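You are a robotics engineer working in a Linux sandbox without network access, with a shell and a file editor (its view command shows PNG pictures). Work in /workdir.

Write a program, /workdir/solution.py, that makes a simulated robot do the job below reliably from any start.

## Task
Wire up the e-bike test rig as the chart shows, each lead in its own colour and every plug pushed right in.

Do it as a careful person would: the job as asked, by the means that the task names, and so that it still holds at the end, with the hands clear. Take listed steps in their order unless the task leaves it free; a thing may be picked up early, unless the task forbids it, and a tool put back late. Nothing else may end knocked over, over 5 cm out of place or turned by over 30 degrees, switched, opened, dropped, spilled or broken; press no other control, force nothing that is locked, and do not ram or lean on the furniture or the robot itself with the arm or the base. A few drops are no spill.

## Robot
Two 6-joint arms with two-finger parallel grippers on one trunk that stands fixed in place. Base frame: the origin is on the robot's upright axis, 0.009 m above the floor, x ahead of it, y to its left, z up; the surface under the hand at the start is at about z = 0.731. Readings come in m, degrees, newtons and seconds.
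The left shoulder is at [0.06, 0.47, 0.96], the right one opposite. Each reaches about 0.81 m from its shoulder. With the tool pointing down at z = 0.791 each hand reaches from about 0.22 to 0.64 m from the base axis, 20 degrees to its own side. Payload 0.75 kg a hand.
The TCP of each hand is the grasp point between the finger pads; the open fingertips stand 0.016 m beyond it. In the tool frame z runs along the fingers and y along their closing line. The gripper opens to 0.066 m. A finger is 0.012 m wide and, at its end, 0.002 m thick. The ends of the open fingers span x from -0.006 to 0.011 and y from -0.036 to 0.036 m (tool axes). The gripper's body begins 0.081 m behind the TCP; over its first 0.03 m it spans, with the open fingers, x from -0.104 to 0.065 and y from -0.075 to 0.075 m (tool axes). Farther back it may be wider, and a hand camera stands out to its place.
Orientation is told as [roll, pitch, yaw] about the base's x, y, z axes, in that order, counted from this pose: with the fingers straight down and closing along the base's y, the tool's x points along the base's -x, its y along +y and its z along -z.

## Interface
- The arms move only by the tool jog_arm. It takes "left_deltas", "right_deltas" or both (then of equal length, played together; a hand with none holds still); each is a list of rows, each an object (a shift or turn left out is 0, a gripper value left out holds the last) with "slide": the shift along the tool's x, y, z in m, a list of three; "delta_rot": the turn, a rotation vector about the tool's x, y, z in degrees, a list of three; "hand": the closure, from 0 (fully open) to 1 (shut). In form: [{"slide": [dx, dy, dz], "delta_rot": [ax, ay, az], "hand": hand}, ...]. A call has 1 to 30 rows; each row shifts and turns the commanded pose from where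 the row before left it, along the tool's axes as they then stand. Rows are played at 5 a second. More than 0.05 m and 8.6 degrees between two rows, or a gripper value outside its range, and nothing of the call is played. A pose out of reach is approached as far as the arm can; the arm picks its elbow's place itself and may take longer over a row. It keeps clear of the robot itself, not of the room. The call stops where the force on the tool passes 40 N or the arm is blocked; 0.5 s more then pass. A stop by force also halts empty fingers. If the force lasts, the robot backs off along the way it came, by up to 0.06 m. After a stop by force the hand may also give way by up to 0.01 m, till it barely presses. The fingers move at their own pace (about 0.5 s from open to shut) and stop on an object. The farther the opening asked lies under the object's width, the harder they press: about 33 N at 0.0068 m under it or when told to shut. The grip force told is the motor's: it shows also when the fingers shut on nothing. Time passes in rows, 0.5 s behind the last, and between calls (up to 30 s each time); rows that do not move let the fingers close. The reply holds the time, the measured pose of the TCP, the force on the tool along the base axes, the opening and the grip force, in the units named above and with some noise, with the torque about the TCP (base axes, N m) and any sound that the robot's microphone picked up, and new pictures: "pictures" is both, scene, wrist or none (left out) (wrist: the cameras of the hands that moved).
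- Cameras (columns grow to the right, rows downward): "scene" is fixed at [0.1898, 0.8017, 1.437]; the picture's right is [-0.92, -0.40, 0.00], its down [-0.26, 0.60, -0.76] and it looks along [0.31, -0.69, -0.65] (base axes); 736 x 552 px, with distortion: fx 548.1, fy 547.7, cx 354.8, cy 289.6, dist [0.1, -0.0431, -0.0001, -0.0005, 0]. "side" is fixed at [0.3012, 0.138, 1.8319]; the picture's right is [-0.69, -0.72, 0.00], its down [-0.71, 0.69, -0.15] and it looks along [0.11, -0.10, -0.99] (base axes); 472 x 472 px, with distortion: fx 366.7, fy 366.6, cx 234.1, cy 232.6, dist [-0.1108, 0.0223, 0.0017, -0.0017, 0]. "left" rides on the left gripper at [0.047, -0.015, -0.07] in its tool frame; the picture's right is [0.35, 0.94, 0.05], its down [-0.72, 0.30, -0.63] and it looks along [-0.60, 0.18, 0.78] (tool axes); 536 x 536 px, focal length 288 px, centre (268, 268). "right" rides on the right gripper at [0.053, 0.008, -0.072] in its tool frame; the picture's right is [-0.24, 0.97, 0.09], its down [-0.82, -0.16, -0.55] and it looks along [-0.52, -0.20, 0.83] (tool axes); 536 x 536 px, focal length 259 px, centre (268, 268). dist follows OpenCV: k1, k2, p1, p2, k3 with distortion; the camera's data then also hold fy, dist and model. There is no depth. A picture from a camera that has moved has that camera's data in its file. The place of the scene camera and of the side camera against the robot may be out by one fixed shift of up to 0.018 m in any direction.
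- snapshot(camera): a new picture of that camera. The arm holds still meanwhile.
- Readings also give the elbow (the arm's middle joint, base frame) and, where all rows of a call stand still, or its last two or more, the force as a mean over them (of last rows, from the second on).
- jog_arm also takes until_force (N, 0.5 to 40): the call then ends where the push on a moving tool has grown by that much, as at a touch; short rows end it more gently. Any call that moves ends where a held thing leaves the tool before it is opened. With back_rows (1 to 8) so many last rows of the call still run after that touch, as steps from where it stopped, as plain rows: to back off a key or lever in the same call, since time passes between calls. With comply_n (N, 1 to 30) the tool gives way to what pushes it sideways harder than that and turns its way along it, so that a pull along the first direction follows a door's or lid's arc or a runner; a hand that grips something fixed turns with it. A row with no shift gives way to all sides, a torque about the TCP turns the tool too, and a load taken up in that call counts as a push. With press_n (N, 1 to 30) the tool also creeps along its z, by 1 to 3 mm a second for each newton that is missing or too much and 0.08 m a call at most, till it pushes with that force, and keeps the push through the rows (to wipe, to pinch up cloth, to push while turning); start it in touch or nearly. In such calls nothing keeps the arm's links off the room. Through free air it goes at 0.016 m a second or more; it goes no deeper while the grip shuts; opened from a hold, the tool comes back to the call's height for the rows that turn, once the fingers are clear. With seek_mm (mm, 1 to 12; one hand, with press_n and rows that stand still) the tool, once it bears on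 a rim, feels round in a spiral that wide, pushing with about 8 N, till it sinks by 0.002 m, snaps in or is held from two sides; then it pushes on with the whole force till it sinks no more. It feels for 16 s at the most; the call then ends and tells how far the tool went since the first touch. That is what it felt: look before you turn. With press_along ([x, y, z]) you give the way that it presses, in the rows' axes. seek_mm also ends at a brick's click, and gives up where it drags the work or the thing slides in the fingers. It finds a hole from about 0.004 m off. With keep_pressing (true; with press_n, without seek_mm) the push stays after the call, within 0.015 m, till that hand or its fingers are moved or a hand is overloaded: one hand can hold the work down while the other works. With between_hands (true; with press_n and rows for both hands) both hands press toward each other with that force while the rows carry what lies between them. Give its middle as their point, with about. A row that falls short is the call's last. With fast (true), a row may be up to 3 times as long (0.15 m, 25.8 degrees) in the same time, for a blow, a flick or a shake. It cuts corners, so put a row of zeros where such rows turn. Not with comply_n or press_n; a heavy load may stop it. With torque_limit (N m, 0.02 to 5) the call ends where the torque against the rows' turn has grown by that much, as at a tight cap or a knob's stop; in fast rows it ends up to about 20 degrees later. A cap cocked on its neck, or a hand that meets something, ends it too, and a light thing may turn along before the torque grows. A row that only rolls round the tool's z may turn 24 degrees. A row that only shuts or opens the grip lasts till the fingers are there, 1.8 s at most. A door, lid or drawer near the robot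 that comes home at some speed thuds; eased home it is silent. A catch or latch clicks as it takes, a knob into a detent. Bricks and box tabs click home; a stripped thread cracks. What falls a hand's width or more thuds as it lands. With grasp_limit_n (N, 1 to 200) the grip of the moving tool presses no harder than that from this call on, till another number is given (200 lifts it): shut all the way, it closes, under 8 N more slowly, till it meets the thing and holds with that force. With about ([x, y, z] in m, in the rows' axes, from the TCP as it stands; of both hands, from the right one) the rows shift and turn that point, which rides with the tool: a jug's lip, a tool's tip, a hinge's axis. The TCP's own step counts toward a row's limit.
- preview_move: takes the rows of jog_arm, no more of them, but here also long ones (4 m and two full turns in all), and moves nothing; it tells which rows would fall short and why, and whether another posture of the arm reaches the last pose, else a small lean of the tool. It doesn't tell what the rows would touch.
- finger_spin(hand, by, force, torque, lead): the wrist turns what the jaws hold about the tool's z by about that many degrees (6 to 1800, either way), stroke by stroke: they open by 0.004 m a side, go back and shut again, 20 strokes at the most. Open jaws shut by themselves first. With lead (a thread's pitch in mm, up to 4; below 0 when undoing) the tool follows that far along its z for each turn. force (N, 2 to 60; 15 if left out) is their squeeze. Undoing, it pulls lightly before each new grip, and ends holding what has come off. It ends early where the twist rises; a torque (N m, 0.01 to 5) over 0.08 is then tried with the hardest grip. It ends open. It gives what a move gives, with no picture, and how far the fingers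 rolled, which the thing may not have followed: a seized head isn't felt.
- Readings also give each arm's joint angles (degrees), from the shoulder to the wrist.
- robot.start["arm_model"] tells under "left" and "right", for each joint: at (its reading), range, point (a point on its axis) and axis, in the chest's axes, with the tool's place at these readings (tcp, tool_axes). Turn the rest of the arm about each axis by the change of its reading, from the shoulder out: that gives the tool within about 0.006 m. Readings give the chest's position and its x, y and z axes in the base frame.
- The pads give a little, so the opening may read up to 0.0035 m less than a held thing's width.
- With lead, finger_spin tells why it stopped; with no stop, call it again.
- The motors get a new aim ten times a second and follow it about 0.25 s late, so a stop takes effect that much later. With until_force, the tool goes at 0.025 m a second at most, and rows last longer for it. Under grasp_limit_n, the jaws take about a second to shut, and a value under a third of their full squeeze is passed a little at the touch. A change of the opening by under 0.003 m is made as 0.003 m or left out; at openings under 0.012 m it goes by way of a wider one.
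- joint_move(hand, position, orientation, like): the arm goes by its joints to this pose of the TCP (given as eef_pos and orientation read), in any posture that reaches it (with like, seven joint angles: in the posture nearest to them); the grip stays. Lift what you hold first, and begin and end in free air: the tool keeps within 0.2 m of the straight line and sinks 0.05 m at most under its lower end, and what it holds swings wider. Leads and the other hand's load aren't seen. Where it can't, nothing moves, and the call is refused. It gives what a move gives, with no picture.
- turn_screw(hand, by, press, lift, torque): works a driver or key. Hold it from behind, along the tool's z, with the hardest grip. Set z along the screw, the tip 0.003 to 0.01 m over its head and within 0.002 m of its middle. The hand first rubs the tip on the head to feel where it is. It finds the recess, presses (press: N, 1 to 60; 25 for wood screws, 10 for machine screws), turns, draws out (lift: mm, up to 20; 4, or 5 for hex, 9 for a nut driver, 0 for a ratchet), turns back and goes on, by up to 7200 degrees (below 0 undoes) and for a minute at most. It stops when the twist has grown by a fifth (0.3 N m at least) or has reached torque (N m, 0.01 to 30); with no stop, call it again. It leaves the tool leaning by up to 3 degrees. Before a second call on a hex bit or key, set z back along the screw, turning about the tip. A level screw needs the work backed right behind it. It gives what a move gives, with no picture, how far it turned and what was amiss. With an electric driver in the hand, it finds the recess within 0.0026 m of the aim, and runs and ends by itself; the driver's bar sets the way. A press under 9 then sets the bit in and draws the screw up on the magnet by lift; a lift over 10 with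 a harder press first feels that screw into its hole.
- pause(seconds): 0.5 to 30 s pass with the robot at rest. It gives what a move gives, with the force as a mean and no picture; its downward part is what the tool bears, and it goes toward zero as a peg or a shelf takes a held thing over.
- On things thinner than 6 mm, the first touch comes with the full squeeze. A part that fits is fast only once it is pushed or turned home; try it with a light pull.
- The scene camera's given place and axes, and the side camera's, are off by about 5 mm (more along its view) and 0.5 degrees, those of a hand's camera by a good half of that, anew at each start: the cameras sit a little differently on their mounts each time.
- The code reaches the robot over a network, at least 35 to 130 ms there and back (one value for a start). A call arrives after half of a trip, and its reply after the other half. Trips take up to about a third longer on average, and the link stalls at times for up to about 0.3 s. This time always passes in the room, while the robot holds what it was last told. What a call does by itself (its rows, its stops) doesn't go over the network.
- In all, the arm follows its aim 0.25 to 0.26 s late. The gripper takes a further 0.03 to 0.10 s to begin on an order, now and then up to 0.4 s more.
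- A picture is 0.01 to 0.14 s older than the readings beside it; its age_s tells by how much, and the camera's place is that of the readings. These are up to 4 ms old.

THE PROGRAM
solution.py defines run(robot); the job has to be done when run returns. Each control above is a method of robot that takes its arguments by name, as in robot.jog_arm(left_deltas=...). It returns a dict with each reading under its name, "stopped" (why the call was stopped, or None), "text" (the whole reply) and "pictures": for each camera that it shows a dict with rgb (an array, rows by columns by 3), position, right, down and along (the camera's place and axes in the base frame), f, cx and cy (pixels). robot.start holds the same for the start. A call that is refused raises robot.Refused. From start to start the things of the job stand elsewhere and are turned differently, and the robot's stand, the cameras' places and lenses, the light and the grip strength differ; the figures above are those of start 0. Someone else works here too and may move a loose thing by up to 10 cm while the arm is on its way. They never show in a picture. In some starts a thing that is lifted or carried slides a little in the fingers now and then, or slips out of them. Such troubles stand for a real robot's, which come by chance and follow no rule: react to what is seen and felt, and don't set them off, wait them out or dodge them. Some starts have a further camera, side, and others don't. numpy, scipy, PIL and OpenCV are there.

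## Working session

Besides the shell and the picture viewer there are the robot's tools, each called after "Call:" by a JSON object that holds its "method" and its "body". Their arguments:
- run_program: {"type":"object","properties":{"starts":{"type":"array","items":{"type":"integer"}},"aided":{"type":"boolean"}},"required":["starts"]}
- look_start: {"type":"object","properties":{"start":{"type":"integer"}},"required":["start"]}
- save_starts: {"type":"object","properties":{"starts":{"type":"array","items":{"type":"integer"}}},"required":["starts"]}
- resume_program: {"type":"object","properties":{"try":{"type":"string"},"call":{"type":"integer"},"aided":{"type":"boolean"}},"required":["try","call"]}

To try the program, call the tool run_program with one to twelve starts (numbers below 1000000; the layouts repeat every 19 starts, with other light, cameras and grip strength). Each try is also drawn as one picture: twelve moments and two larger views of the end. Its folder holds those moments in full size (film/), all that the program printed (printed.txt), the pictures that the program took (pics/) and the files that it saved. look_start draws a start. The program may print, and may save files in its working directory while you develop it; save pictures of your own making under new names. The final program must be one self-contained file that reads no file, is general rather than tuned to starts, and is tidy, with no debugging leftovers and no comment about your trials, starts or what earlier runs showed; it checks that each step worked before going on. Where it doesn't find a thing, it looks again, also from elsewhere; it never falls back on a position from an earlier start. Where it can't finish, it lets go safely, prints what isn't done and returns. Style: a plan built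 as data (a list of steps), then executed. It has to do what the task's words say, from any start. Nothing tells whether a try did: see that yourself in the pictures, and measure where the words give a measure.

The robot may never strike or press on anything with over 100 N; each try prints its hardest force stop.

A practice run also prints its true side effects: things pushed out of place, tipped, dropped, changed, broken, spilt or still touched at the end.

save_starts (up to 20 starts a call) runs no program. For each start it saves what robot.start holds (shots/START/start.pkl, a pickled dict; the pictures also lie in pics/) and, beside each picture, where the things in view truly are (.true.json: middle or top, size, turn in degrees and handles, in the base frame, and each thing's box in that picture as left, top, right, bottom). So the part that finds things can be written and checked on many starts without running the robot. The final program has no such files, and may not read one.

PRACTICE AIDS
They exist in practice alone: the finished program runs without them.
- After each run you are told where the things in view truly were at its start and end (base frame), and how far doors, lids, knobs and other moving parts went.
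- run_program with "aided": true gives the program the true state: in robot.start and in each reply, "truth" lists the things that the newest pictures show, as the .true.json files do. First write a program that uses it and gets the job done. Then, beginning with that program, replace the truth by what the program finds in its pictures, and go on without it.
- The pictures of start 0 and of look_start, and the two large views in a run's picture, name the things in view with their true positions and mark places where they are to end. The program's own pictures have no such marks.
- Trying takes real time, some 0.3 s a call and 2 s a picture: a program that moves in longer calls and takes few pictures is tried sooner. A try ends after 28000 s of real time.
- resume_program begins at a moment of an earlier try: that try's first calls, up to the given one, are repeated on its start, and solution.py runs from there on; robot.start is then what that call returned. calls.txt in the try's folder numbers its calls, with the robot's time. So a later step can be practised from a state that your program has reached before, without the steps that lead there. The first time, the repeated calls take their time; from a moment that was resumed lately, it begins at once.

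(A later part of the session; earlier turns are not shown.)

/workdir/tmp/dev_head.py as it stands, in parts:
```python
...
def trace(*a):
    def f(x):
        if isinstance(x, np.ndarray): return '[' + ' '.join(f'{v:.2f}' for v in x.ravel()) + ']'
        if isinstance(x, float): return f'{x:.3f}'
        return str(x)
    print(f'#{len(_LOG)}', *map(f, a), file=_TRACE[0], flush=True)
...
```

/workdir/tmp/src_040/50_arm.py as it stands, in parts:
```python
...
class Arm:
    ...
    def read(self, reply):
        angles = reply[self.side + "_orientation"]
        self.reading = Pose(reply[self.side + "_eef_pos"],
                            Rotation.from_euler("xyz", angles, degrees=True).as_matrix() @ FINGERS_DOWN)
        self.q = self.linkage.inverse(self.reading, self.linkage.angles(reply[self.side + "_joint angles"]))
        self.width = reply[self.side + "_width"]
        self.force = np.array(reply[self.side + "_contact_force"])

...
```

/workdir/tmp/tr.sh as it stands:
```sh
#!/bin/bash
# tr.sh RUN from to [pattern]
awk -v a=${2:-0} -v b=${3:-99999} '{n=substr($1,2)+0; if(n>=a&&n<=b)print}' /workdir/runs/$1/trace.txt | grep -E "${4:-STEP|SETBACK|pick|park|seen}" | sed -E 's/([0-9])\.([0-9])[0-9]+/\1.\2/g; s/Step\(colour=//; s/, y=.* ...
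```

```bash
cd /workdir; cat src/40_plugs* src/80_insert*
```

```text
# --------------------------------------------------------------------- plugs

COLOURS = ("red", "orange", "yellow", "green", "blue", "purple")
HUES = np.array([2, 25, 49, 126, 223, 284])  # degrees
HUE_DRIFT = np.array([1, 0.6, 0.35, 0, 0, 0])  # cameras differ most in their reds
BODY_LENGTH, BODY_RADIUS, BODY_CHAMFER = 0.0281, 0.0065, 0.001
PIN_LENGTH, BOOT_LENGTH, CORD_RADIUS = 0.010, 0.010, 0.0017
LYING_Z = TABLE_Z + BODY_RADIUS
GRID_STEP = 0.001
GRID = (-0.34, -0.5, LYING_Z) + GRID_STEP * np.dstack([*np.mgrid[:340, :1000], np.zeros((340, 1000))])


def from_edge(points):
    """How far inside the table's near and side edges the points surely are."""
    return np.minimum(points[..., 0] + 0.29, 0.41 - np.abs(points[..., 1]))


OPEN_TABLE = (from_edge(GRID) > 0) & (GRID[..., 0] < -0.02)


class Plug(namedtuple("Plug", "colour middle axis share", defaults=[0.0])):
    """A plug: the middle of its coloured body, the direction of its pin, and how much of its edge was seen."""

    @property
    def heading(self):
        return np.arctan2(self.axis[1], self.axis[0])

    @property
    def shoulder(self):
        return self.middle + self.axis * BODY_LENGTH / 2

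    @property
    def tip(self):
        return self.shoulder + self.axis * PIN_LENGTH

    def moved(self, pose):
        return self._replace(middle=pose(self.middle), axis=pose.R @ self.axis)

    def shifted(self, shift):
        return self._replace(middle=self.middle + shift)


def apart(a, b):
    """The distance between points as seen from above."""
    return np.linalg.norm((a - b)[..., :2], axis=-1)


def clearest(plugs):
    return max(plugs, key=lambda plug: plug.share)


def distinct(plugs):
    """The clearest sighting of each plug, the best first."""
    kept = []
    for plug in sorted(plugs, key=lambda plug: -plug.share):
        if all(apart(plug.middle, other.middle) > 0.011 for other in kept):
            kept.append(plug)
    return kept


def on_grid(image, points):
    """The values of a top view at a two-dimensional array of points."""
    return sample(np.float32(image), (points - GRID[0, 0])[..., 1::-1] / GRID_STEP)


def plugged(colour, y, depth=PIN_LENGTH):
    """A plug whose pin is this deep in the socket at y."""
    return Plug(colour, np.array([depth - PIN_LENGTH - BODY_LENGTH / 2, y, 0]), X)


def hues_of(rgb, least_saturation=0.42):
    """The pixels' hues; not a number where they are too dull for a lead."""
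    hue, saturation, value = cv2.split(cv2.cvtColor(np.float32(rgb), cv2.COLOR_RGB2HSV))
    return np.where((saturation > least_saturation) & (saturation * value > 24), hue, np.nan)


def hue_gaps(hues, others):
    return np.abs((np.subtract.outer(hues, others) + 180) % 360 - 180)


class Palette:
    """Learns how a camera shows the grey table and the plugs on it."""

    def __init__(self):
        self.greys, self.counts = [], np.full(360, 0.01)
        self.white, self.hues = np.ones(3, np.float32), HUES

    def learn(self, view):
        pixels = view.project(GRID)
        top, shown = sample(view.rgb, pixels) + 1, OPEN_TABLE & view.inside(pixels) & past_fingers(view, GRID)
        if shown.mean() < 0.02:
            return
        self.greys.append(np.median(top[shown] / top[shown].mean(axis=1, keepdims=True), axis=0))
        self.white = np.median(self.greys, axis=0)
        hues = hues_of(top / self.white, 0.55)
        bodies = cv2.erode(np.uint8(shown & np.isfinite(hues)), disc(9)) > 0
        self.counts += np.histogram(hues[bodies], 360, (0, 360))[0] / max(bodies.sum() / 300, 1)
        drifts = np.arange(-13, 14)
        options = HUES + np.outer(drifts, HUE_DRIFT)
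        support = np.exp(-(hue_gaps(options, np.arange(360) + 0.5) / 7) ** 2) @ self.counts
        self.hues = options[np.argmax(np.sqrt(support[:, HUE_DRIFT > 0]).sum(axis=1) * (1 - (drifts / 30) ** 2))]

    def names(self, rgb):
        """For each pixel the index of the lead colour that it has, or -1."""
        gaps = hue_gaps(hues_of(rgb), self.hues)
        return np.where(gaps.min(-1) < 36, gaps.argmin(-1), -1)


def chroma_of(view, plug):
    """How strongly each pixel has the plug's own colour, and not that of another lead."""
    index = COLOURS.index(plug.colour)
    body = view.colours(plug.middle + np.outer(np.linspace(-0.012, 0.012, 15), plug.axis))
    body = body[view.palette.names(body) == index]
    if not len(body):
        return np.zeros_like(view.grey)
    own = unit(np.median(body - body.mean(axis=1, keepdims=True), axis=0))
    leeway = np.tan(np.sort(hue_gaps(HUES[index], HUES))[1] * DEG / 2)
    strength, stray = view.rgb @ own, np.abs(view.rgb @ np.cross(own, unit(np.ones(3))))
    return np.float32(strength - np.clip(4 * (stray - leeway * strength - 3), 0, np.maximum(strength, 0)))


def outline(view, plug):
    """Points round the body's outline in this view, and the outline's normals in the picture."""
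    side = unit(np.cross(plug.axis, plug.middle - view.pose.p))
    angles = np.linspace(0, 2 * np.pi, 40, endpoint=False)[:, None]
    ring = np.cos(angles) * side + np.sin(angles) * np.cross(plug.axis, side)
    points = np.vstack([plug.middle + plug.axis * end * (BODY_LENGTH / 2 - cut)
                        + ring * (BODY_RADIUS - BODY_CHAMFER + cut)
                        for end in (-1, 1) for cut in (0, BODY_CHAMFER)])
    hull = cv2.convexHull(np.float32(view.project(points)), returnPoints=False).ravel()
    points = points[np.r_[hull, hull[0]]]
    edges = np.diff(view.project(points), axis=0)
    along = np.r_[0, np.cumsum(np.linalg.norm(edges, axis=1))]
    places = np.interp((np.arange(72) + 0.5) / 72 * along[-1], along, np.arange(len(along)))
    i, part = places.astype(int), places[:, None] % 1
    return points[i] * (1 - part) + points[i + 1] * part, unit(edges[i, ::-1] * (1, -1))


def upper_edges(view, plug):
    """Like outline, but along the near rims of the body's ends, whose curves tell its pitch."""
    side = unit(np.cross(plug.axis, plug.middle - view.pose.p))
    angles = np.linspace(-1.05, 1.05, 20)[:, None]
    rim = (np.sin(angles) * side + np.cos(angles) * np.cross(plug.axis, side)) * (BODY_RADIUS - 0.0004)
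    flank = np.linspace(1, -1, 20)[:, None] * plug.axis * (BODY_LENGTH / 2 - BODY_CHAMFER)
    end, flanks = plug.axis * BODY_LENGTH / 2, side * BODY_RADIUS
    lines = plug.middle + np.array([end + rim, flanks + flank, rim[::-1] - end, -flanks - flank])
    normals = unit(np.gradient(view.project(lines), axis=1)[..., ::-1] * (-1, 1))
    return lines.reshape(-1, 3), normals.reshape(-1, 2)


def find_edges(chroma, pixels, normals, reach):
    """How far along each normal the colour ends, and whether it ends clearly there."""
    steps = np.arange(-2 * reach - 5, 2 * reach + 6) / 2
    profile = sample(chroma, pixels[:, None] + steps[:, None] * normals[:, None])
    inner, outer = np.maximum(profile[:, :-6], 0), np.maximum(profile[:, 6:], 0)
    contrast = (inner - outer) / (inner + outer + 8)
    slope = profile[:, 2:-4] - profile[:, 4:-2]
    each = np.arange(len(pixels))
    best = (slope * np.maximum(contrast, 0) ** 2)[:, 2:-2].argmax(axis=1) + 2
    best += np.array([slope[each, best + k] for k in (-1, 0, 1)]).argmax(axis=0) - 1
    place = steps[best + 3] + vertex(*(slope[each, best + k] for k in (-1, 0, 1))) / 2
    return place, contrast[each, best] > 0.3


def fit_plug(view, plug, spread, reach, edges=outline):
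    """Fit the body's outline, starting at most reach metres off.

    The spread tells how far the plug may differ from the given one: along its axis, sideways,
    upward, in heading and in pitch.
    """
    chroma = chroma_of(view, plug)
    side = unit(np.cross(Z, plug.axis))
    axes = np.array([plug.axis, side, np.cross(plug.axis, side)])
    stiffness = np.diag(np.array(spread) ** -2.0)
    state, fitted = np.zeros(5), plug
    first = max(reach * view.f / view.local(plug.middle)[2], 2)
    for pixel_reach in np.ceil(np.geomspace(min(first, 40), 2, 5)).astype(int):
        points, normals = edges(view, fitted)
        pixels = view.project(points)
        miss, clear = find_edges(chroma, pixels, normals, pixel_reach)
        clear &= view.inside(pixels)
        by_shift = -np.einsum("ni,nij->nj", normals, pixel_jacobian(view, points)[:, :, :3]) @ axes.T
        levers = (points - fitted.middle) @ axes.T
        J = np.c_[by_shift, by_shift[:, 1:] * levers[:, :1] - by_shift[:, :1] * levers[:, 1:]]
        wanted, weight = miss + J @ state, clear * 1.0
        for tolerance in np.geomspace(pixel_reach, max(0.15 * pixel_reach, 0.6), 6):
            state = np.linalg.solve(J.T * weight @ J + 0.5 ** 2 * stiffness, J.T * weight @ wanted)
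            miss = wanted - J @ state
            weight = clear / (1 + (miss / tolerance) ** 2) ** 2
        fitted = Plug(plug.colour, plug.middle + state[:3] @ axes, unit(plug.axis + state[3:] @ axes[1:]))
    return fitted._replace(share=np.mean(clear & (np.abs(miss) < 1)))


def top_view(view):
    """The table as seen from above: its colours, and where the view shows it."""
    pixels = view.project(GRID)
    top = cv2.GaussianBlur(sample(view.rgb, pixels), (0, 0), 0.7)
    return top, view.inside(pixels) & (unit(GRID - view.pose.p)[..., 2] < -0.5)


def disc(width):
    return cv2.getStructuringElement(cv2.MORPH_ELLIPSE, (width, width))


def lying_plugs(view, names, light):
    """The plugs that lie on the table, given the lead colours and the brightness of its top view."""
    found = []
    for index, colour in enumerate(COLOURS):
        own = cv2.morphologyEx(np.uint8(names == index), cv2.MORPH_CLOSE, disc(3))
        covered = cv2.morphologyEx(own, cv2.MORPH_CLOSE, disc(11)) & cv2.dilate((names >= 0) & ~own, disc(3))
        count, blobs = cv2.connectedComponents(cv2.morphologyEx(own | covered, cv2.MORPH_OPEN, disc(9)))
        for blob in (blobs == number for number in range(1, count)):
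            if 70 < own[blob].sum() < 1300:
                found += [fit_lying(view, rough)
                          for rough in rough_plugs(colour, GRID[blob], np.maximum(own, 0.8 * covered), light)]
    return distinct(plug for plug in found
                    if plug.share > (0.45 if from_edge(plug.middle) > 0 else 0.6)
                    and -0.016 < plug.middle[2] - LYING_Z < 0.03
                    and (plug.share > 0.85 and abs(plug.axis[2]) < 0.05 or plausible(view, plug)))


def past_fingers(view, points):
    """Which points the view shows beyond the fingertips, where the fingers cannot hide them."""
    edge = view.tool((0.0105, 0, FINGERTIP)) - view.pose.p
    return (points - view.pose.p) @ np.cross(view.tool.R[:, 1], edge) > 0


def plausible(view, plug):
    """Whether the fitted plug has a solid body and a boot, and is not cut off by a finger or the picture's edge."""
    def colours(points):
        rgb = view.colours(plug.middle + points)
        return view.palette.names(rgb), rgb.max(axis=2)

    own, half = COLOURS.index(plug.colour), BODY_LENGTH / 2
    axes = np.array([plug.axis, unit(np.cross(plug.axis, plug.middle - view.pose.p))])
    ring = np.clip(0.022 * direction(np.arange(24) * 15 * DEG)[:, :2], (-0.02, -0.012), (0.02, 0.012)) @ axes
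    body, _ = colours(np.array(list(product(np.linspace(-0.8, 0.8, 7) * half, np.linspace(-0.004, 0.004, 5)))) @ axes)
    boot, boot_light = colours(np.outer(half + np.linspace(0.3, 0.9, 4) * BOOT_LENGTH, -plug.axis))
    around, light = colours(ring)
    dark = (around < 0) & (light < 0.42 * np.percentile(view.rgb.max(axis=2), 75))
    return (np.mean(body == own) > 0.5 and np.mean(body >= 0) > 0.8
            and np.any((boot != own) & ((boot_light < 0.7 * np.median(light)) | (boot >= 0)))
            and np.mean(dark & ~past_fingers(view, plug.middle + ring)) < 0.2
            and view.inside(view.project(plug.middle + ring)).all())


def rough_plugs(colour, points, mask, light):
    """The one or two placings that fit of a coloured body with a dark boot and a cord over a patch of colour."""
    half = BODY_LENGTH / 2
    body = list(product(np.linspace(0.002 - half, half - 0.002, 7), (-0.0045, 0, 0.0045)))
    beside = (list(product(np.linspace(-half, half, 5), (-0.0095, 0.0095)))
              + list(product((-half - 0.004, half + 0.004), (-0.005, 0, 0.005))))
    boot = np.array(list(product((-0.001, 0.001), repeat=2))) - (half + BOOT_LENGTH / 2, 0)
    cord = np.array(list(product((-0.003, -0.006), (-0.002, 0, 0.002)))) - (half + BOOT_LENGTH, 0)
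    middles, axes = points[::3], direction(np.arange(0, 360, 7.5) * DEG)

    def mean_over(image, pattern):
        places = middles[:, None] + (np.array(pattern) @ np.stack([axes, np.cross(Z, axes)], axis=1)).reshape(-1, 3)
        return on_grid(image, places).reshape(len(middles), len(axes), -1).mean(axis=-1)

    shape = mean_over(mask, body) - mean_over(mask, beside)
    rear, front = mean_over(light, boot), mean_over(light, -boot)
    booted = (front - rear) / (front + rear + 1) + mean_over(mask, cord) - mean_over(mask, -cord)
    for _ in range(2):
        i, j = np.unravel_index((shape + 0.3 * booted).argmax(), shape.shape)
        if shape[i, j] > 0.5 and booted[i, j] > 0.2:
            yield Plug(colour, middles[i], axes[j])
        shape[(np.abs((middles - middles[i]) @ np.cross(Z, axes[j])) < 0.01) & (apart(middles, middles[i]) < 0.022)] = -1


def fit_lying(view, rough):
    """Fit a plug that lies flat, unless its cord clearly tips it onto one end."""
    flat = fit_plug(view, rough, (0.01, 0.01, 0.002, 0.3, 0.003), 0.003)
    if flat.share > 0.75:
        return flat
    tipped = clearest(fit_plug(view, Plug(rough.colour, view.on_level(view.project(rough.middle), LYING_Z + rise),
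                                          unit(rough.axis + slope * Z)), (0.01, 0.01, 0.0003, 0.3, 0.03), 0.003)
                      for slope, rise in ((-0.7, 0.01), (-0.4, 0.005), (0.35, 0.007)))
    return tipped if tipped.share > max(flat.share + 0.15, 0.65) else flat


# ----------------------------------------------------------------- plugging in

MOUTH_DEPTH = 0.0008  # from here on the socket holds the pin's tip from the sides
TAPER_DEPTH = 0.0017  # a pin that stops short of this has missed the socket
STAYING_DEPTH = 0.005  # from here on a plug stays in the socket by itself
SAGGING_DEPTH = 0.007  # short of this, it may hang askew
PUSH_STEP = 0.0012
LEEWAY = -0.0014, -0.0004  # of the body's height over the socket's axis; with its tail up, it jams
FORCE_STEP, FORCE_LIMIT, PULL_LIMIT, LIFT_LIMIT = 1.8, 33, 30, 4  # newtons


def home_depth(cell, step):
    """How deep the step's plug must be seen to be in. One that was heard to snap in is judged less strictly."""
    return PIN_LENGTH - 0.0007 * (step.y in cell.latched)


def socket_pose(held, y, depth, roll, rise=0.0):
    """The hand's pose that puts the held plug's pin this deep into the socket at y."""
    return laying_pose(held, plugged(held.colour, y, depth), roll).shifted(rise * Z)


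def entries(cell, step, arm, held):
    """The postures, each with the hand's roll, from which the held plug can be pushed into its socket.

    The camera judges the plug best if it lies in the fingers at a middling tilt.
    """
    hold = (max(abs(np.arcsin(held.axis[2]) / DEG - 30) - 11, 0) / 1.5) ** 2
    for roll in np.arange(-49, 50, 7) * DEG:
        home = socket_pose(held, step.y, PIN_LENGTH, roll)
        for strain, q, _ in arm.postures(home, socket_pose(held, step.y, -0.04, roll, CARRY_Z)):
            if clearance(arm, home, Grip().opening, cell.filled.keys() - {step.y}) > 0.001:
                yield Choice(strain + hold + (roll / (12 * DEG)) ** 2, q, roll)


def carry(cell, step, q, heading, goals, last_heading=0.0):
    """The best of the goals for a plug that is held in this posture with this heading.

    Once the lead's other end is plugged in, a turn the wrong way round would put a loop into it.
    """
    free_side = np.sign(step.y - step.other_y) * 110 * DEG
    wanted = wrap(last_heading - free_side) - wrap(heading - free_side)

    def cost(goal):
        turned = winding(q, goal.q)
        looped = step.other_y in cell.filled and abs(turned - wanted) > np.pi
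        return 25 * looped + (turned / (130 * DEG)) ** 2 + 0.5 * (q[4] * goal.q[4] < 0)

    return cheapest(goal.plus(cost(goal)) for goal in goals)


def push(cell, arm, plug, y, roll, rise=0.0):
    """Push the held plug, last seen as given, straight on into the socket until it snaps.

    The arm is soft and the plug pivots easily in the fingers. So the hand goes in short steps, is
    steered back towards the socket's axis after each, and pushes harder only while the plug sticks.
    """
    held = plug.moved(arm.tool.inv())
    q, lead, aim, force, lift = arm.q, arm.lead(), plug.tip[0], 0.0, 0.0
    deepest, idle, since_snap = aim, 0, 0
    for _ in range(70):
        plug = held.moved(arm.tool)
        depth = plug.tip[0]
        deepest, idle = (depth, 0) if depth > deepest + 0.0005 else (deepest, idle + 1)
        missed = depth < TAPER_DEPTH and (force > 6 or idle > 9)
        strained = max(-arm.force @ arm.rig.R[:, 0], 0.7 * force) > FORCE_LIMIT
        trace("push", force, plug.tip * 1e3 - y * 1e3 * Y, arm.rig.R.T @ arm.force, np.r_[plug.middle[1:] * 1e3 - (y * 1e3, 0), lift])
        if missed or strained or depth > PIN_LENGTH + 0.001 or since_snap > 2:
            break
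        height = rise * np.interp(depth, (0.003, 0.006), (1, 0.4))
        off_axis, stride = (plug.middle - (0, y, height))[1:], PUSH_STEP
        if max(depth, deepest) < MOUTH_DEPTH:
            lead += 0.5 * (q - arm.q)
            stride *= 0.4 if np.linalg.norm(off_axis) > 0.0008 - 0.2 * depth else 1
        else:
            too_high = off_axis[1] - np.clip(off_axis[1], *LEEWAY)
            lift = np.clip(lift - 500 * too_high, -LIFT_LIMIT, LIFT_LIMIT)
            if aim - depth > 0.0005:
                force += FORCE_STEP * np.interp(abs(too_high), (0.0005, 0.0015), (1, 0.3))
        aim = min(aim + 0.0005, depth) + stride
        q = arm.joints_for(socket_pose(held, y, aim, roll, height), arm.q)
        cell.play(arm, arm.rows([arm.linkage.forward(q + lead + arm.give(held.tip, force, lift))[0]], 0.15))
        since_snap += cell.snap


def depth_held(cell, arm):
    """Look how deep the held plug's pin is in its socket."""
    return see_held(arm, cell.view(arm, cell.play(arm, [STILL], look=True), learn=False), trust=0.4).tip[0]


def try_push(cell, arm, plug, y, *aim):
    """Push the held plug and tell how deep its pin then is."""
    cell.snap = False
    with suppress(Setback):
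        push(cell, arm, plug, y, *aim)
    return PIN_LENGTH if cell.snap else depth_held(cell, arm)


def depth_seen(view, step):
    """How deep a plug of the step's colour is in its socket; zero if the view shows none there."""
    plug = clearest(fit_plug(view, plugged(step.colour, step.y, depth), (0.004, 0.001, 0.0007, 0.03, 0.02), 0.003)
                    for depth in (PIN_LENGTH, STAYING_DEPTH))
    trace("seen", step.colour, step.y, plug.share, plug.tip * 1e3 - step.y * 1e3 * Y, plug.axis[1:] / DEG)
    keep("plug", tuple(plug))
    return max(plug.tip[0], 0) if plug.share > 0.5 and abs(plug.tip[1] - step.y) < 0.003 else 0


def leave(cell, step, arm):
    """Leave the held plug in the socket, draw the hand back and see that the plug is right in."""
    cell.filled[step.y] = step.colour
    let_go(cell, arm)
    if cell.snap:
        cell.latched.add(step.y)
    view = cell.move(arm, arm.tool.shifted(0.045 * Z - 0.025 * X), pace=0.3, look=True)
    if depth_seen(view, step) < home_depth(cell, step):
        raise Setback("the plug is not right in")


def plug_in(cell, step, arm):
    """Take the held plug to its socket, push it in and leave it there. After a miss, aim higher or lower."""
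    choice = carry(cell, step, arm.q, arm.held.moved(arm.tool).heading, entries(cell, step, arm, arm.held))
    see_held(arm, cell.travel(arm, choice, pace=0.7, look=True), trust=0.6)
    y, roll = step.y, choice.what
    cell.latched.discard(y)
    trace("entry", choice.cost, roll / DEG, choice.q / DEG)
    for rise in (0.0003, -0.002, 0.0025, 0.0045):
        cell.move(arm, socket_pose(arm.held, y, -0.026, roll, rise + 0.006),
                  socket_pose(arm.held, y, -0.014, roll, rise + 0.003), pace=0.25)
        view = cell.move(arm, socket_pose(arm.held, y, -0.007, roll, rise + 0.001), pace=0.08, look=True)
        if try_push(cell, arm, see_held(arm, view, trust=0.3), y, roll, rise) > STAYING_DEPTH:
            return leave(cell, step, arm)
        ease_off(cell, arm)
        cell.move(arm, arm.tool.shifted(-0.02 * X), pace=0.15)
        if arm.astray:
            cell.resync(arm)
    raise Setback("the plug did not go into the socket")


def pull_out(cell, step, arm):
    """Draw the held plug back out of the step's socket."""
    ease_off(cell, arm)
    eased = arm.q + arm.lead()
    for force in np.arange(4, PULL_LIMIT, FORCE_STEP):
        if arm.tool(arm.held.tip)[0] > -0.002:
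            cell.play(arm, arm.rows([arm.linkage.forward(eased + arm.give(arm.held.tip, -force))[0]], 0.15))
    ease_off(cell, arm)
    if depth_held(cell, arm) > 0:
        raise Setback("the plug sticks half way in")
    del cell.filled[step.y]


def press_home(cell, step, afresh):
    """Look closely at a plug that was left in its socket; if need be, take hold of it and push it home.

    With afresh, one that stands well out is drawn out and put in anew.
    """
    holds = [in_hand(plugged(step.colour, step.y), Grip(tilt * DEG, along=-0.006)) for tilt in (25, 35, 18)]
    choice = cheapest(Choice(cost + k, q, (arm, held, roll)) for arm, (k, held) in product(cell.arms, enumerate(holds))
                      for cost, q, roll in entries(cell, step, arm, held))
    if choice.cost == np.inf:
        raise Setback("no hand reaches the socket")
    y, (arm, held, roll) = step.y, choice.what
    depth = depth_seen(cell.travel(arm, choice, opening=Grip().opening, look=True), step)
    if not depth:
        del cell.filled[y]
        cell.hints[step.colour] = y
        raise Setback("the plug has come out of the socket")
    if depth < home_depth(cell, step):
        cell.move(arm, socket_pose(held, y, depth - 0.012, roll, 0.012), pace=0.25)
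        cell.move(arm, socket_pose(held, y, depth, roll, -0.0025 * (depth < SAGGING_DEPTH)), pace=0.08)
        arm.held, arm.taken, cell.snap = held, plugged(step.colour, y), False
        with suppress(Setback):
            view = cell.view(arm, cell.play(arm, [{"hand": 1}, STILL], look=True), learn=False)
            seen = see_held(arm, view)
            sag = min(seen.middle[2] + 0.001, 0) * 1.3
            depth = try_push(cell, arm, plugged(step.colour, y, seen.tip[0]).shifted(sag * Z), y, roll)
            if afresh and depth < PIN_LENGTH - 0.0017:
                pull_out(cell, step, arm)
        (leave if y in cell.filled else plug_in)(cell, step, arm)
```

```bash
cd /workdir; diff tmp/src_038/85_park.py src/85_park.py | head -90; cat tmp/t54.py
```

```text
7a8
> TRAIL = 0.045  # how far behind the hand a lead hangs down
111c112
< def off_middle(points):
---
> def off_middle(cell, points):
113c114,115
<     return ((points[..., 0] + 0.15) / 0.035) ** 2 + (np.maximum(np.abs(points[..., 1]) - 0.27, 0) / 0.03) ** 2
---
>     return (((points[:, 0] + 0.15) / 0.035) ** 2 + (np.maximum(np.abs(points[:, 1]) - 0.27, 0) / 0.03) ** 2
>             + (np.maximum(0.13 - from_trunk(cell.arms[0], points), 0) / 0.015) ** 2)
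124c126
<         costs = off_middle(middles - SPAN * axes)
---
>         costs = off_middle(cell, middles - SPAN * axes)
141c143
<     """Where the lead's other plug should come to lie while this step's goes to its socket."""
---
>     """Over which spot to let the lead's other plug down, before this step's goes to its socket."""
143,145c145,148
<     points, crowds = GRID[150:231:20, 160:841:20].reshape(-1, 3), crowd[150:231:20, 160:841:20].ravel()
<     outward = points - (-0.045, step.y, LYING_Z)
<     costs = 30 * crowds + off_middle(points) + ((np.linalg.norm(outward, axis=1) - SPAN) / 0.04) ** 2
---
>     points = GRID[150:251:20, 160:841:20].reshape(-1, 3)
>     outward, ends = points - (-0.045, step.y, LYING_Z), points - TRAIL * X
>     costs = off_middle(cell, points) + ((np.linalg.norm(outward, axis=1) - SPAN) / 0.04) ** 2
>     costs += 15 * on_grid(crowd, np.array([points, ends, ends - 0.03 * unit(outward)])).sum(axis=0)
148c151
<                       + prospect(cell, second, *points[k, :2], np.arctan2(outward[k, 1], outward[k, 0])) / 2)]
---
>                       + prospect(cell, second, *ends[k, :2], np.arctan2(outward[k, 1], outward[k, 0])) / 2)]
199a203,216
> 
> 
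> def sink(cell, arm):
>     """Bring the fingertips down to just over the table, as near to where they are as the arm can."""
>     def choices():
>         x, y, _ = arm.tool.p
>         attitudes = [arm.tool.R] + [attitude(heading) for heading in np.arange(0, 360, 30) * DEG]
>         for aside, R in product((0, 0.05, 0.1, 0.2, 0.3), attitudes):
>             pose = Pose((np.clip(x, -0.24, -0.07), y + aside * arm.sign, TABLE_Z + FINGERTIP + 0.005), R)
>             if clearance(arm, pose, Grip().opening, cell.filled) > 0:
>                 for strain, q, _ in arm.postures(pose):
>                     yield Choice(0.02 * strain + 5 * aside + np.abs(q - arm.q).max(), q)
> 
>     cell.travel(arm, cheapest(choices()), pace=0.3)
import glob,re,sys,numpy as np
rows=[]
for d in sorted(glob.glob('/workdir/runs/0*')):
    n=int(d.split('/')[-1][:3])
    if not int(sys.argv[1])<=n<=int(sys.argv[2]): continue
    try: L=open(d+'/trace.txt').read().split('\n')
    except: continue
    col=None;sp=None
    for l in L:
        m=re.search(r"STEP Step\(colour='(\w+)'.* y=(?:np.float64\()?([-\d.]+)\)?, other_y=(?:np.float64\()?([-\d.]+)",l)
        if m: col,y,oy=m[1],float(m[2])*1e3,float(m[3])*1e3
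        m=re.match(r"#(\d+) hoist \[(.*?)\] \[(.*?)\]",l)
        if m:
            p=np.array(m[2].split(),float)
            if abs(p[2]-380)<1 or 300<p[2]<450: sp=(col,y,oy,p,np.array(m[3].split(),float),m[1])
        if ' park ' in l or 'SETBACK' in l and 'not right in' not in l: sp=None
        if sp and ' loose ' in l:
            m=re.search(sp[0]+r"\(([-\d]+),([-\d]+),[-\d.]+,([-\d]+),[-\d]+,(\d+)",l)
            if m:
                a=np.array([-45,sp[1]]);u=sp[4][:2]-a;r=np.linalg.norm(u);u/=r;v=np.array([float(m[1]),float(m[2])]);e=v-sp[4][:2]
                w=np.array([-u[1],u[0]]);w*=-np.sign(w[0])
                hd=(float(m[3])-np.degrees(np.arctan2(u[1],u[0]))+180)%360-180
                rows.append((d.split('/')[-1],sp[5],sp[0],sp[1],sp[4][:2],v,r,e@u,e@w,hd,int(m[4])));sp=None
A=np.array([r[6:] for r in rows]);print(len(A));np.set_printoptions(precision=0,suppress=True)
print('r along aside(-x) heading share');print(np.percentile(A,(2,10,25,50,75,90,98),axis=0))
for r in rows:
    if abs(r[7])>60 or r[10]<75: print(r[0],r[1],r[2],int(r[3]),r[4],r[5],np.array(r[6:]))
```

```bash
cd /workdir; cat src/20_print* src/30_rig* src/35_chart*
```

```text
# ----------------------------------------------------------- printed lettering

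# A bold sans-serif face: advance and strokes (x, y pairs), capitals 100 high.
GLYPHS = {
    " ": (40, []),
    "A": (105, [(15, 6, 49, 93, 56, 93, 90, 6), (28, 33, 77, 33)]),
    "B": (105, [(20, 52, 62, 52, 76, 57, 82, 72, 76, 87, 60, 92, 20, 92, 20, 8, 64, 8, 82, 14,
                 88, 29, 82, 45, 62, 52)]),
    "C": (105, [(88, 74, 77, 88, 56, 93, 35, 88, 21, 72, 16, 50, 21, 28, 35, 12, 56, 7, 77, 12,
                 90, 28)]),
    "D": (105, [(20, 8, 20, 92, 50, 92, 71, 86, 84, 71, 88, 51, 84, 30, 71, 14, 52, 8, 20, 8)]),
    "E": (97, [(81, 92, 20, 92, 20, 8, 84, 8), (20, 51, 77, 51)]),
    "H": (105, [(20, 6, 20, 94), (85, 6, 85, 94), (20, 52, 85, 52)]),
    "I": (40, [(20, 6, 20, 94)]),
    "K": (105, [(20, 6, 20, 94), (28, 41, 81, 94), (50, 52, 86, 6)]),
    "L": (89, [(20, 94, 20, 8, 77, 8)]),
    "M": (121, [(19, 6, 19, 93, 30, 93, 60, 7, 91, 93, 102, 93, 102, 6)]),
    "N": (105, [(19, 6, 19, 93, 27, 93, 78, 7, 86, 7, 86, 94)]),
    "O": (113, [(56, 93, 35, 88, 21, 72, 16, 50, 21, 28, 35, 12, 56, 7, 78, 12, 92, 28, 97, 50,
                 92, 72, 78, 88, 56, 93)]),
    "P": (97, [(20, 6, 20, 92, 56, 92, 75, 85, 81, 68, 75, 50, 56, 43, 20, 43)]),
    "R": (105, [(20, 6, 20, 92, 60, 92, 79, 86, 85, 70, 79, 53, 60, 46, 20, 46), (63, 44, 87, 6)]),
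    "S": (97, [(78, 77, 68, 90, 48, 94, 27, 89, 18, 73, 27, 58, 70, 44, 81, 28, 71, 11, 48, 6,
                25, 11, 15, 24)]),
    "T": (89, [(9, 92, 80, 92), (44, 92, 44, 6)]),
    "V": (97, [(14, 94, 48, 7, 83, 94)]),
    "Y": (97, [(17, 94, 48, 44, 80, 94), (48, 44, 48, 6)]),
    "1": (81, [(16, 79, 40, 93, 44, 93, 44, 8), (16, 7, 70, 7)]),
    "2": (81, [(16, 76, 23, 89, 41, 94, 58, 89, 64, 72, 56, 55, 25, 29, 14, 8, 69, 8)]),
    "3": (81, [(16, 77, 24, 90, 41, 94, 57, 89, 63, 74, 56, 58, 36, 52, 58, 46, 66, 29, 59, 12,
                41, 6, 22, 11, 14, 24)]),
    "4": (81, [(57, 6, 57, 93, 49, 93, 10, 33, 10, 28, 72, 28)]),
    "5": (81, [(65, 93, 21, 93, 17, 52, 43, 58, 60, 51, 67, 33, 60, 13, 41, 6, 23, 11, 15, 23)]),
    "6": (81, [(63, 82, 56, 91, 43, 94, 26, 87, 17, 69, 15, 48, 18, 26, 27, 11, 42, 6, 59, 13,
                66, 32, 60, 50, 44, 57, 29, 52, 18, 38)]),
}
KERNING = {"AY": -13, "TA": -11, "L ": -3}


@lru_cache(None)
def lettering(text):
    """The text's ink, with a margin, and the pen's column before each letter and at the end."""
    pen = np.cumsum([10] + [GLYPHS[letter][0] + KERNING.get(text[i:i + 2], 0)
                            for i, letter in enumerate(text)])
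    ink = np.zeros((136, pen[-1] + 10), np.uint8)
    for letter, x in zip(text, pen):
        for stroke in GLYPHS[letter][1]:
            points = np.reshape(stroke, (-1, 2)) * (1, -1) + (x, 118)
            cv2.polylines(ink, [points.astype(np.int32)], False, 255, 18)
    ink[:17] = ink[120:] = 0
    return ink.astype(np.float32), pen


# A flat pattern in space: its middle, its full extent across and downward, and its looks.
Mark = namedtuple("Mark", "middle across down image")
Match = namedtuple("Match", "point pixel score")


def text_marks(text, middle, up, width, height, letters, light=False):
    """A line of text of this advance width and capital height, in overlapping runs of letters."""
    ink, pen = lettering(text)
    column = -Y * width / (pen[-1] - pen[0])
    marks = []
    for i in range(max(1, len(text) - letters + 1)):
        first, last = pen[i] - 10, pen[min(i + letters, len(text))] + 10
        if " " not in (text[i], text[i:i + letters][-1]):
            marks.append(Mark(middle + column * (first + last - ink.shape[1]) / 2,
                              column * (last - first), -up * height * ink.shape[0] / 100,
                              ink[:, first:last] * (1 if light else -1)))
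    return marks


def disc_mark(middle, diameter):
    radius = np.hypot(*np.mgrid[-19.5:20, -19.5:20])
    return Mark(middle, -2 * diameter * Y, -2 * diameter * Z, np.float32(radius > 10) * 255)


def find_mark(view, mark, reach):
    """The best match of a mark within so many pixels of where the view's pose puts it."""
    spans = np.array([mark.across, mark.down])
    ends = view.project(mark.middle + np.array([spans, -spans]) / 2)
    sides = ends[0] - ends[1]
    length = np.linalg.norm(sides, axis=1)
    if not view.inside(ends).all() or np.linalg.det(sides) < 5 * length.max():
        return None
    count = np.clip(length * 1.3, 8, np.array(mark.image.shape[::-1]) / 2.5).astype(int)
    density = count / length
    pad = np.ceil(density * reach).astype(int) + 1
    steps = spans / count[:, None]
    i, j = (np.arange(n + 2 * p) - p - (n - 1) / 2 for n, p in zip(count, pad))
    grid = mark.middle + i[None, :, None] * steps[0] + j[:, None, None] * steps[1]
    pattern = cv2.resize(mark.image, tuple(count.tolist()), interpolation=cv2.INTER_AREA)
    pattern = cv2.GaussianBlur(pattern, (0, 0), 0.6 * density[0], sigmaY=0.6 * density[1])
    scores = cv2.matchTemplate(sample(view.grey, view.project(grid)), pattern, cv2.TM_CCOEFF_NORMED)
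    _, best, _, (c, r) = cv2.minMaxLoc(scores[1:-1, 1:-1])
    offset = np.array([c + 1 + vertex(*scores[r + 1, c:c + 3]),
                       r + 1 + vertex(*scores[r:r + 3, c + 1])]) - pad
    return Match(mark.middle, view.project(mark.middle + offset @ steps), best)


def pixel_jacobian(view, points):
    """How the points' pixels change with a twist of the camera."""
    q = view.local(points)
    by_local = np.zeros((len(q), 2, 3))
    by_local[:, 0, 0] = by_local[:, 1, 1] = view.f / q[:, 2]
    by_local[:, :, 2] = -view.f * q[:, :2] / q[:, 2:] ** 2
    by_point = by_local @ view.pose.R.T
    return np.concatenate([-by_point, np.cross(by_point, (points - view.pose.p)[:, None])], 2)


def register(view, marks, prior, spread, reaches):
    """Correct the view's pose by the marks in sight and a prior pose with this covariance.

    Returns how many marks agree and the information that they give on the pose.
    """
    agree, information = 0, None
    stiffness = np.linalg.inv(spread)
    for reach in reaches:
        found = [m for m in (find_mark(view, mark, reach) for mark in marks) if m and m.score > 0.7]
        if len(found) < 3:
            view.pose = prior
            return 0, None
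        points, pixels, scores = (np.array(column) for column in zip(*found))
        miss = pixels - view.project(points)
        near = np.linalg.norm(miss[:, None] - miss, axis=2) < max(0.4 * reach, 4)
        weight = near[(near @ (scores - 0.6)).argmax()] * 1.0
        for tolerance in np.geomspace(max(reach / 4, 0.7), 0.7, 6):
            J = pixel_jacobian(view, points).reshape(-1, 6)
            weights = np.repeat(weight, 2) / 0.4 ** 2
            information = J.T * weights @ J
            pull = J.T * weights @ miss.ravel() - stiffness @ view.pose.minus(prior)
            view.pose = view.pose.plus(np.linalg.solve(information + stiffness, pull))
            miss = pixels - view.project(points)
            weight = 1 / (1 + (miss ** 2).sum(1) / (2 * tolerance) ** 2) ** 2
        agree = int((np.linalg.norm(miss, axis=1) < 1.5).sum())
    return agree, information


# ------------------------------------------------------------------- the rig

TABLE_Z = -0.035
CONTROLLER_Y = (2.5 - np.arange(6)) * 0.03992
BLOCK_Y = (0.3548, 0.2698, 0.1848, -0.1848, -0.2698, -0.3548)
CONTROLLER_TOP, BLOCK_TOP = 0.0344, 0.0284
SOCKET_DIAMETER = 0.0064
RIG_STEPS = ((0, 0.035), (0.06, 0.17), (0.19, 0.33))  # front and top of ports, handlebar and chart
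PRINT_SHIFT = 0.00025 * Y
PORT_NAMES = ("BRAKE", "DISPLAY", "HEADLAMP", "HORN", "TAIL LAMP", "THROTTLE")


def aspect(text):
    """A text's advance width over its capital height."""
    pen = lettering(text)[1]
    return (pen[-1] - pen[0]) / 100


def controller_marks():
    marks = text_marks("CONTROLLER  36 V", PRINT_SHIFT + (0.0519, 0, CONTROLLER_TOP), X,
                       0.1703, 0.013, 2)
    for number, y in enumerate(CONTROLLER_Y, 1):
        top, front = PRINT_SHIFT + (0.0168, y, CONTROLLER_TOP), PRINT_SHIFT + (0, y, 0.0218)
        marks += text_marks(str(number), top, X, 0.0202, 0.025, 1)
        marks += text_marks(str(number), front, Z, 0.015, 0.0185, 1)
    return marks


def socket_marks():
    return [disc_mark(y * Y, SOCKET_DIAMETER) for y in (*CONTROLLER_Y, *BLOCK_Y)]


def label_marks(name, y, letters):
    """A port's name as it would stand on the top and on the front of the block at y."""
    top, front = PRINT_SHIFT + (0.0181, y, BLOCK_TOP), PRINT_SHIFT + (0, y, 0.0189)
    wide = 0.0682
    narrow = min(wide, 0.012 * aspect(name))
    return (text_marks(name, top, X, wide, wide / aspect(name), letters)
            + text_marks(name, front, Z, narrow, narrow / aspect(name), letters))


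def controller_front():
    """The controller's numbered sockets as one mark."""
    scale, width, height = 4000, 0.236, 0.042
    middle = 0.0135 * Z
    image = np.zeros((int(height * scale), int(width * scale)), np.float32)
    for mark in controller_marks() + socket_marks()[:6]:
        if mark.middle[0] == 0:
            corner = (middle - mark.middle + (mark.across + mark.down) / 2)[1:]
            left, top = np.round((corner + (width / 2, height / 2)) * scale).astype(int)
            size = np.round(-(mark.across + mark.down)[1:] * scale).astype(int)
            piece = cv2.resize(mark.image - mark.image.max(), tuple(size.tolist()))
            image[top:top + size[1], left:left + size[0]] += piece
    return Mark(middle, -width * Y, -height * Z, cv2.GaussianBlur(image, (0, 0), 4))


def spot_rig(view, heading):
    """The pose of a rig with about this heading, and how many marks agree; all in the base frame."""
    front, camera, guesses = controller_front(), view.pose, []
    plain = view.grey
    paper = cv2.morphologyEx(plain, cv2.MORPH_CLOSE, np.ones((9, 9), np.uint8))
    view.grey = cv2.GaussianBlur((plain + 10) / (paper + 10), (0, 0), 0.8)
    for distance, yaw, roll in product(np.geomspace(0.2, 0.5, 14), (-8, 0, 8), (-3, 0, 3)):
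        ahead = camera.p + distance * direction(heading) - 0.2 * Z
        axes = turn((heading + yaw * DEG) * Z) @ turn(roll * DEG * X)
        match = find_mark(view, Mark(ahead, axes @ front.across, axes @ front.down, front.image), (230, 60))
        if match:
            ray = view.rays(match.pixel)
            spot = camera.p + ray * ((ahead - camera.p) @ axes[:, 0]) / (ray @ axes[:, 0])
            guesses.append((match.score, Pose(spot - front.middle, axes)))
    view.grey, best = plain, (None, 0)
    for _, rig in sorted(guesses, key=lambda guess: -guess[0])[:8]:
        view.pose = rig.inv() @ camera
        agree, _ = register(view, controller_marks() + socket_marks(), view.pose,
                            np.diag([0.04, 0.04, 0.04, 0.07, 0.07, 0.15]) ** 2, (8, 8, 4, 2))
        if agree > best[1]:
            best = camera @ view.pose.inv(), agree
    view.pose = camera
    return best


# ------------------------------------------------------ the chart and labels

CHART_UP = np.array([0.485, 0, 0.874])
CHART_MIDDLE = np.array([0.2576, 0, 0.174])
CHART_ROWS = CHART_MIDDLE + np.outer(2.5 - np.arange(6), 0.0382 * CHART_UP)


class Legend:
    """Gathers evidence on which of some names stands at which of as many places."""

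    def __init__(self, names):
        self.names, self.scores = tuple(names), np.zeros((len(names), len(names)))

    def add(self, scores):
        self.scores = np.maximum(self.scores, scores)

    def reading(self):
        """The names by their places; None if two of them are unclear or might as well be swapped."""
        _, picks = linear_sum_assignment(self.scores, maximize=True)
        chosen = self.scores[:, picks]
        losses = np.diag(chosen)[:, None] - chosen + np.eye(len(picks))
        clear = np.sum(np.diag(chosen) < 0.65) <= 1 and np.min(losses + losses.T) > 0.1
        return [self.names[k] for k in picks] if clear else None


def likeness(view, marks, reach):
    """How well the best of the marks matches, within reach metres of its place."""
    matches = [find_mark(view, mark, reach * view.f / np.linalg.norm(mark.middle - view.pose.p))
               for mark in marks]
    return max((match.score for match in matches if match), default=0)


def label_scores(view):
    return [[likeness(view, label_marks(name, y, len(name)), 0.004) for name in PORT_NAMES] for y in BLOCK_Y]


def chart_marks(text, middle, height):
    width = min(0.119, height * aspect(text))
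    return text_marks(text, middle, CHART_UP, width, width / aspect(text), len(text), light=True)


def chart_scores(view):
    """For the chart's rows, if their numbers are found: how like each colour and each port name they are."""
    def bar(row):
        across, up = np.meshgrid(np.linspace(-0.04, 0.11, 30), np.linspace(-0.021, 0.01, 30))
        pixels = view.project(row + across[..., None] * Y + up[..., None] * CHART_UP)
        patch = sample(view.rgb, pixels)
        patch *= 200 / (np.percentile(patch, 80, axis=(0, 1)) + 1)
        coloured = view.inside(pixels) & np.isfinite(hues_of(patch))
        cover = np.mean(coloured.sum(axis=0) >= 4)
        hue = hues_of([[np.median(patch[coloured], axis=0)]], 0).item() if cover else np.nan
        return cover * np.nan_to_num(np.exp(-(hue_gaps(hue, HUES) / 35) ** 2))

    numbers = [mark for k, row in enumerate(CHART_ROWS, 1) for mark in chart_marks(str(k), row + 0.159 * Y, 0.024)]
    agree, _ = register(view, numbers, view.pose, np.diag([0.015] * 3 + [0.03] * 3) ** 2, (40, 6))
    if agree >= 3:
        yield [bar(row) for row in CHART_ROWS]
        yield [[likeness(view, chart_marks(name, row - 0.13 * Y, 0.02), 0.016) for name in PORT_NAMES]
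               for row in CHART_ROWS]
```

```bash
cd /workdir/tmp; cat > t62.py <<'E'
import glob,re,sys,numpy as np
rows=[]
for d in sorted(glob.glob('/workdir/runs/0*')):
    n=int(d.split('/')[-1][:3])
    if not int(sys.argv[1])<=n<=int(sys.argv[2]): continue
    try: L=open(d+'/trace.txt').read().split('\n')
    except: continue
    col=None;sp=None;prev=[]
    for l in L:
        m=re.search(r"STEP Step\(colour='(\w+)'.* y=(?:np.float64\()?([-\d.]+)\)?, other_y=(?:np.float64\()?([-\d.]+)",l)
        if m: col,y,oy=m[1],float(m[2])*1e3,float(m[3])*1e3
        m=re.match(r"#(\d+) hoist \[(.*?)\] \[(.*?)\] \[(.*?)\]",l)
        if m:
            p=np.array(m[2].split(),float)
            if abs(p[2]-380)<1 or 300<p[2]<450: sp=(col,y,oy,p,np.array(m[3].split(),float),m[1],np.array(m[4].split(),float))
        if ' park ' in l or 'SETBACK' in l and 'not right in' not in l: sp=None
        if sp and ' loose ' in l:
            m=re.search(sp[0]+r"\(([-\d]+),([-\d]+),[-\d.]+,([-\d]+),[-\d]+,(\d+)",l)
            if m:
                rows.append((d.split('/')[-1],sp[5],sp[0],sp[1],*sp[4][:2],float(m[1]),float(m[2]),float(m[3]),sp[6]));sp=None
A=np.array([r[3:9] for r in rows]);print(len(A));np.set_printoptions(precision=0,suppress=True)
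print('hand x',np.percentile(A[:,1],(0,2,10,25,50,75,90,98,100)))
print('plug x',np.percentile(A[:,3],(0,2,10,25,50,75,90,98,100)))
print('dx',np.percentile(A[:,3]-A[:,1],(0,2,10,25,50,75,90,98,100)))
print('dy',np.percentile(A[:,4]-A[:,2],(0,2,10,25,50,75,90,98,100)))
for r in sorted(rows,key=lambda r:r[6]-r[4])[:14]+sorted(rows,key=lambda r:r[6]-r[4])[-6:]:
    print(*r[:3],np.array(r[3:9]),r[9])
E
python3 t62.py 37 40 | head -40; ./tr.sh ../runs/040_start1025 0 520 'hoist|STEP|park' 150 60
```

```text
160
hand x [-196. -192. -175. -168. -154. -147. -136. -124. -108.]
plug x [-287. -259. -229. -213. -195. -180. -164. -141. -110.]
dx [-143. -102.  -72.  -55.  -41.  -24.  -12.   14.   58.]
dy [-101.  -89.  -64.  -34.   -1.   34.   78.  121.  159.]
038_start20 533 green [ 270. -143.   10. -286.   80. -179.] [-41.   6.  73.  35.  70. 145.]
040_start1015 221 orange [ -60. -162. -276. -287. -156.  154.] [  12.   -4.   82.  -20.   70. -142.]
040_start1015 44 yellow [ 100. -151.  322. -257.  357.   87.] [ 63.  41.  41. 139. -22.  68.]
040_start1013 477 green [ 270. -125.   29. -229.  131. -103.] [-49.  12.  65.  20.  70. 142.]
039_start1010 432 orange [ -60. -141. -276. -234. -157. -125.] [  22.   -9.   90.  -24.   70. -127.]
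039_start1012 498 red [  60. -154.  278. -247.  189.  151.] [-24. -18. 101.  30.  70. 121.]
038_start1030 219 purple [-270. -133.    6. -225.    7.   95.] [  44.    9.   74.  -45.   71. -143.]
040_start1009 245 blue [-100. -172. -299. -261. -148.  142.] [-71.  41.  43.  29.  21. 113.]
039_start1021 143 blue [-100. -148. -316. -234. -194. -107.] [  32.  -21.  102.  -19.   70. -119.]
038_start114 513 green [ 270. -147.   27. -232.  134. -114.] [   3.    2.   74.  -19.   70. -145.]
040_start1022 174 yellow [ 100. -159.  297. -236.  210.  126.] [-43. -21. 102.  31.  70. 111.]
040_start1028 544 green [ 270. -152.   24. -227.   75. -103.] [-60.   6.  74.  33.  70. 142.]
040_start1018 529 green [ 270. -150.   26. -225.   99. -108.] [-65.  21.  51.  20.  70. 128.]
040_start1022 919 green [ 270. -156.   17. -230.   89. -107.] [-64.  19.  59.  39.  69. 114.]
039_start1009 316 blue [-100. -169. -279. -161. -194. -135.] [ -71.   38.   43. -152.  -30.  -67.]
040_start1024 422 orange [ -60. -166. -292. -153. -243.  -66.] [  38.  -17.   98.  -21.   70. -117.]
038_start1002 310 purple [-270. -192.   18. -178.    2.   76.] [  61.   37.   44.  -21.   22. -128.]
039_start1013 412 green [ 270. -143.   29. -126.  123.   37.] [-51.  10.  70.  20.  69. 142.]
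040_start1013 238 purple [-270. -154.   21. -131.  -28.   78.] [  62.   34.   45.  -19.   38. -132.]
038_start1002 410 orange [ -60. -168. -303. -110. -225.   31.] [-61.  54.  18.  31.  25. 121.]
#20 STEP 'blue', 'controller 6'
#29 hoist [-128.6 327.0 255.0] [-124.9 326.2 259.2] [-17.1 -7.8 107.4 20.4 70.4 113.4]
#30 hoist [-130.0 327.0 510.0] [-128.6 328.2 511.6] [-16.4 -21.9 83.3 19.4 70.3 114.4]
#31 hoist [-170.0 160.0 510.0] [-167.5 159.8 513.8] [-43.1 -17.8 79.6 19.9 70.0 113.8]
#32 hoist [-170.0 160.0 380.0] [-167.1 160.5 388.8] [-42.9 -15.8 95.5 19.9 69.5 113.8]
#63 STEP 'blue', 'HORN'
#72 park 7.9 [-170.0 0.0 -28.5] 87.2 [-57.5 58.3 42.9 13.3 100.7 34.3]
#120 STEP 'yellow', 'controller 1'
#130 hoist [-121.8 52.9 255.0] [-116.4 52.5 261.1] [-51.2 13.1 83.9 29.0 69.8 117.5]
#131 hoist [-130.0 52.9 510.0] [-127.5 52.8 514.4] [-52.3 0.8 61.7 28.9 70.0 116.7]
#132 hoist [-170.0 300.0 510.0] [-166.0 298.0 511.7] [-28.6 -28.5 90.5 28.8 69.8 117.6]
#133 hoist [-170.0 300.0 380.0] [-166.7 299.0 386.7] [-28.5 -26.8 107.0 28.8 69.9 117.0]
#166 STEP 'yellow', 'HEADLAMP'
#203 STEP 'green', 'DISPLAY'
#212 hoist [-96.2 260.1 255.0] [-88.3 259.7 265.1] [-25.7 0.2 98.3 23.4 70.1 141.2]
#213 hoist [-130.0 260.1 510.0] [-129.9 264.3 517.8] [-27.8 -19.7 81.5 23.1 69.8 141.3]
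#214 hoist [-130.0 0.0 510.0] [-128.4 -0.1 520.7] [-54.1 8.1 51.4 23.3 69.7 140.9]
#215 hoist [-130.0 0.0 380.0] [-128.9 -0.1 382.4] [-54.2 9.5 69.1 23.5 69.6 140.8]
#247 STEP 'green', 'controller 4'
#292 STEP 'red', 'controller 2'
#304 hoist [-187.6 -234.5 255.0] [-186.7 -235.6 258.9] [-72.4 42.0 47.1 41.0 54.5 102.8]
#305 hoist [-130.0 -234.5 510.0] [-135.4 -233.3 521.2] [-63.5 35.5 33.7 41.4 22.4 101.6]
#306 hoist [-170.0 280.0 510.0] [-166.6 275.8 511.5] [-37.8 -27.7 92.8 40.7 69.9 101.9]
#307 hoist [-170.0 280.0 380.0] [-170.3 279.1 383.3] [-37.9 -26.3 110.3 40.9 70.5 101.8]
#336 STEP 'red', 'BRAKE'
#380 STEP 'purple', 'TAIL LAMP'
#390 hoist [-136.1 -354.0 255.0] [-147.7 -345.3 253.7] [48.9 2.3 98.7 -33.9 70.5 -113.7]
#391 hoist [-130.0 -354.0 510.0] [-140.9 -341.4 507.1] [48.5 -9.6 73.7 -33.8 70.3 -113.6]
#392 hoist [-130.0 0.0 510.0] [-136.1 -0.4 511.4] [64.0 27.7 45.0 -34.4 22.1 -113.3]
#393 hoist [-130.0 0.0 380.0] [-140.3 4.2 376.3] [67.1 34.0 43.7 -33.4 46.0 -113.8]
#422 STEP 'purple', 'controller 3'
#467 STEP 'orange', 'controller 5'
#476 hoist [-177.5 -62.7 255.0] [-175.0 -67.4 261.6] [-62.6 21.5 70.8 24.0 70.3 114.5]
#477 hoist [-130.0 -62.7 510.0] [-129.6 -61.2 517.5] [-57.5 13.9 47.3 24.0 61.9 114.5]
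#478 hoist [-170.0 -280.0 510.0] [-174.8 -267.2 515.1] [-66.1 38.8 28.7 25.7 21.1 113.1]
#479 hoist [-170.0 -280.0 380.0] [-169.8 -281.9 372.6] [-66.2 38.3 45.8 25.1 22.2 113.7]
#510 STEP 'orange', 'THROTTLE'
```

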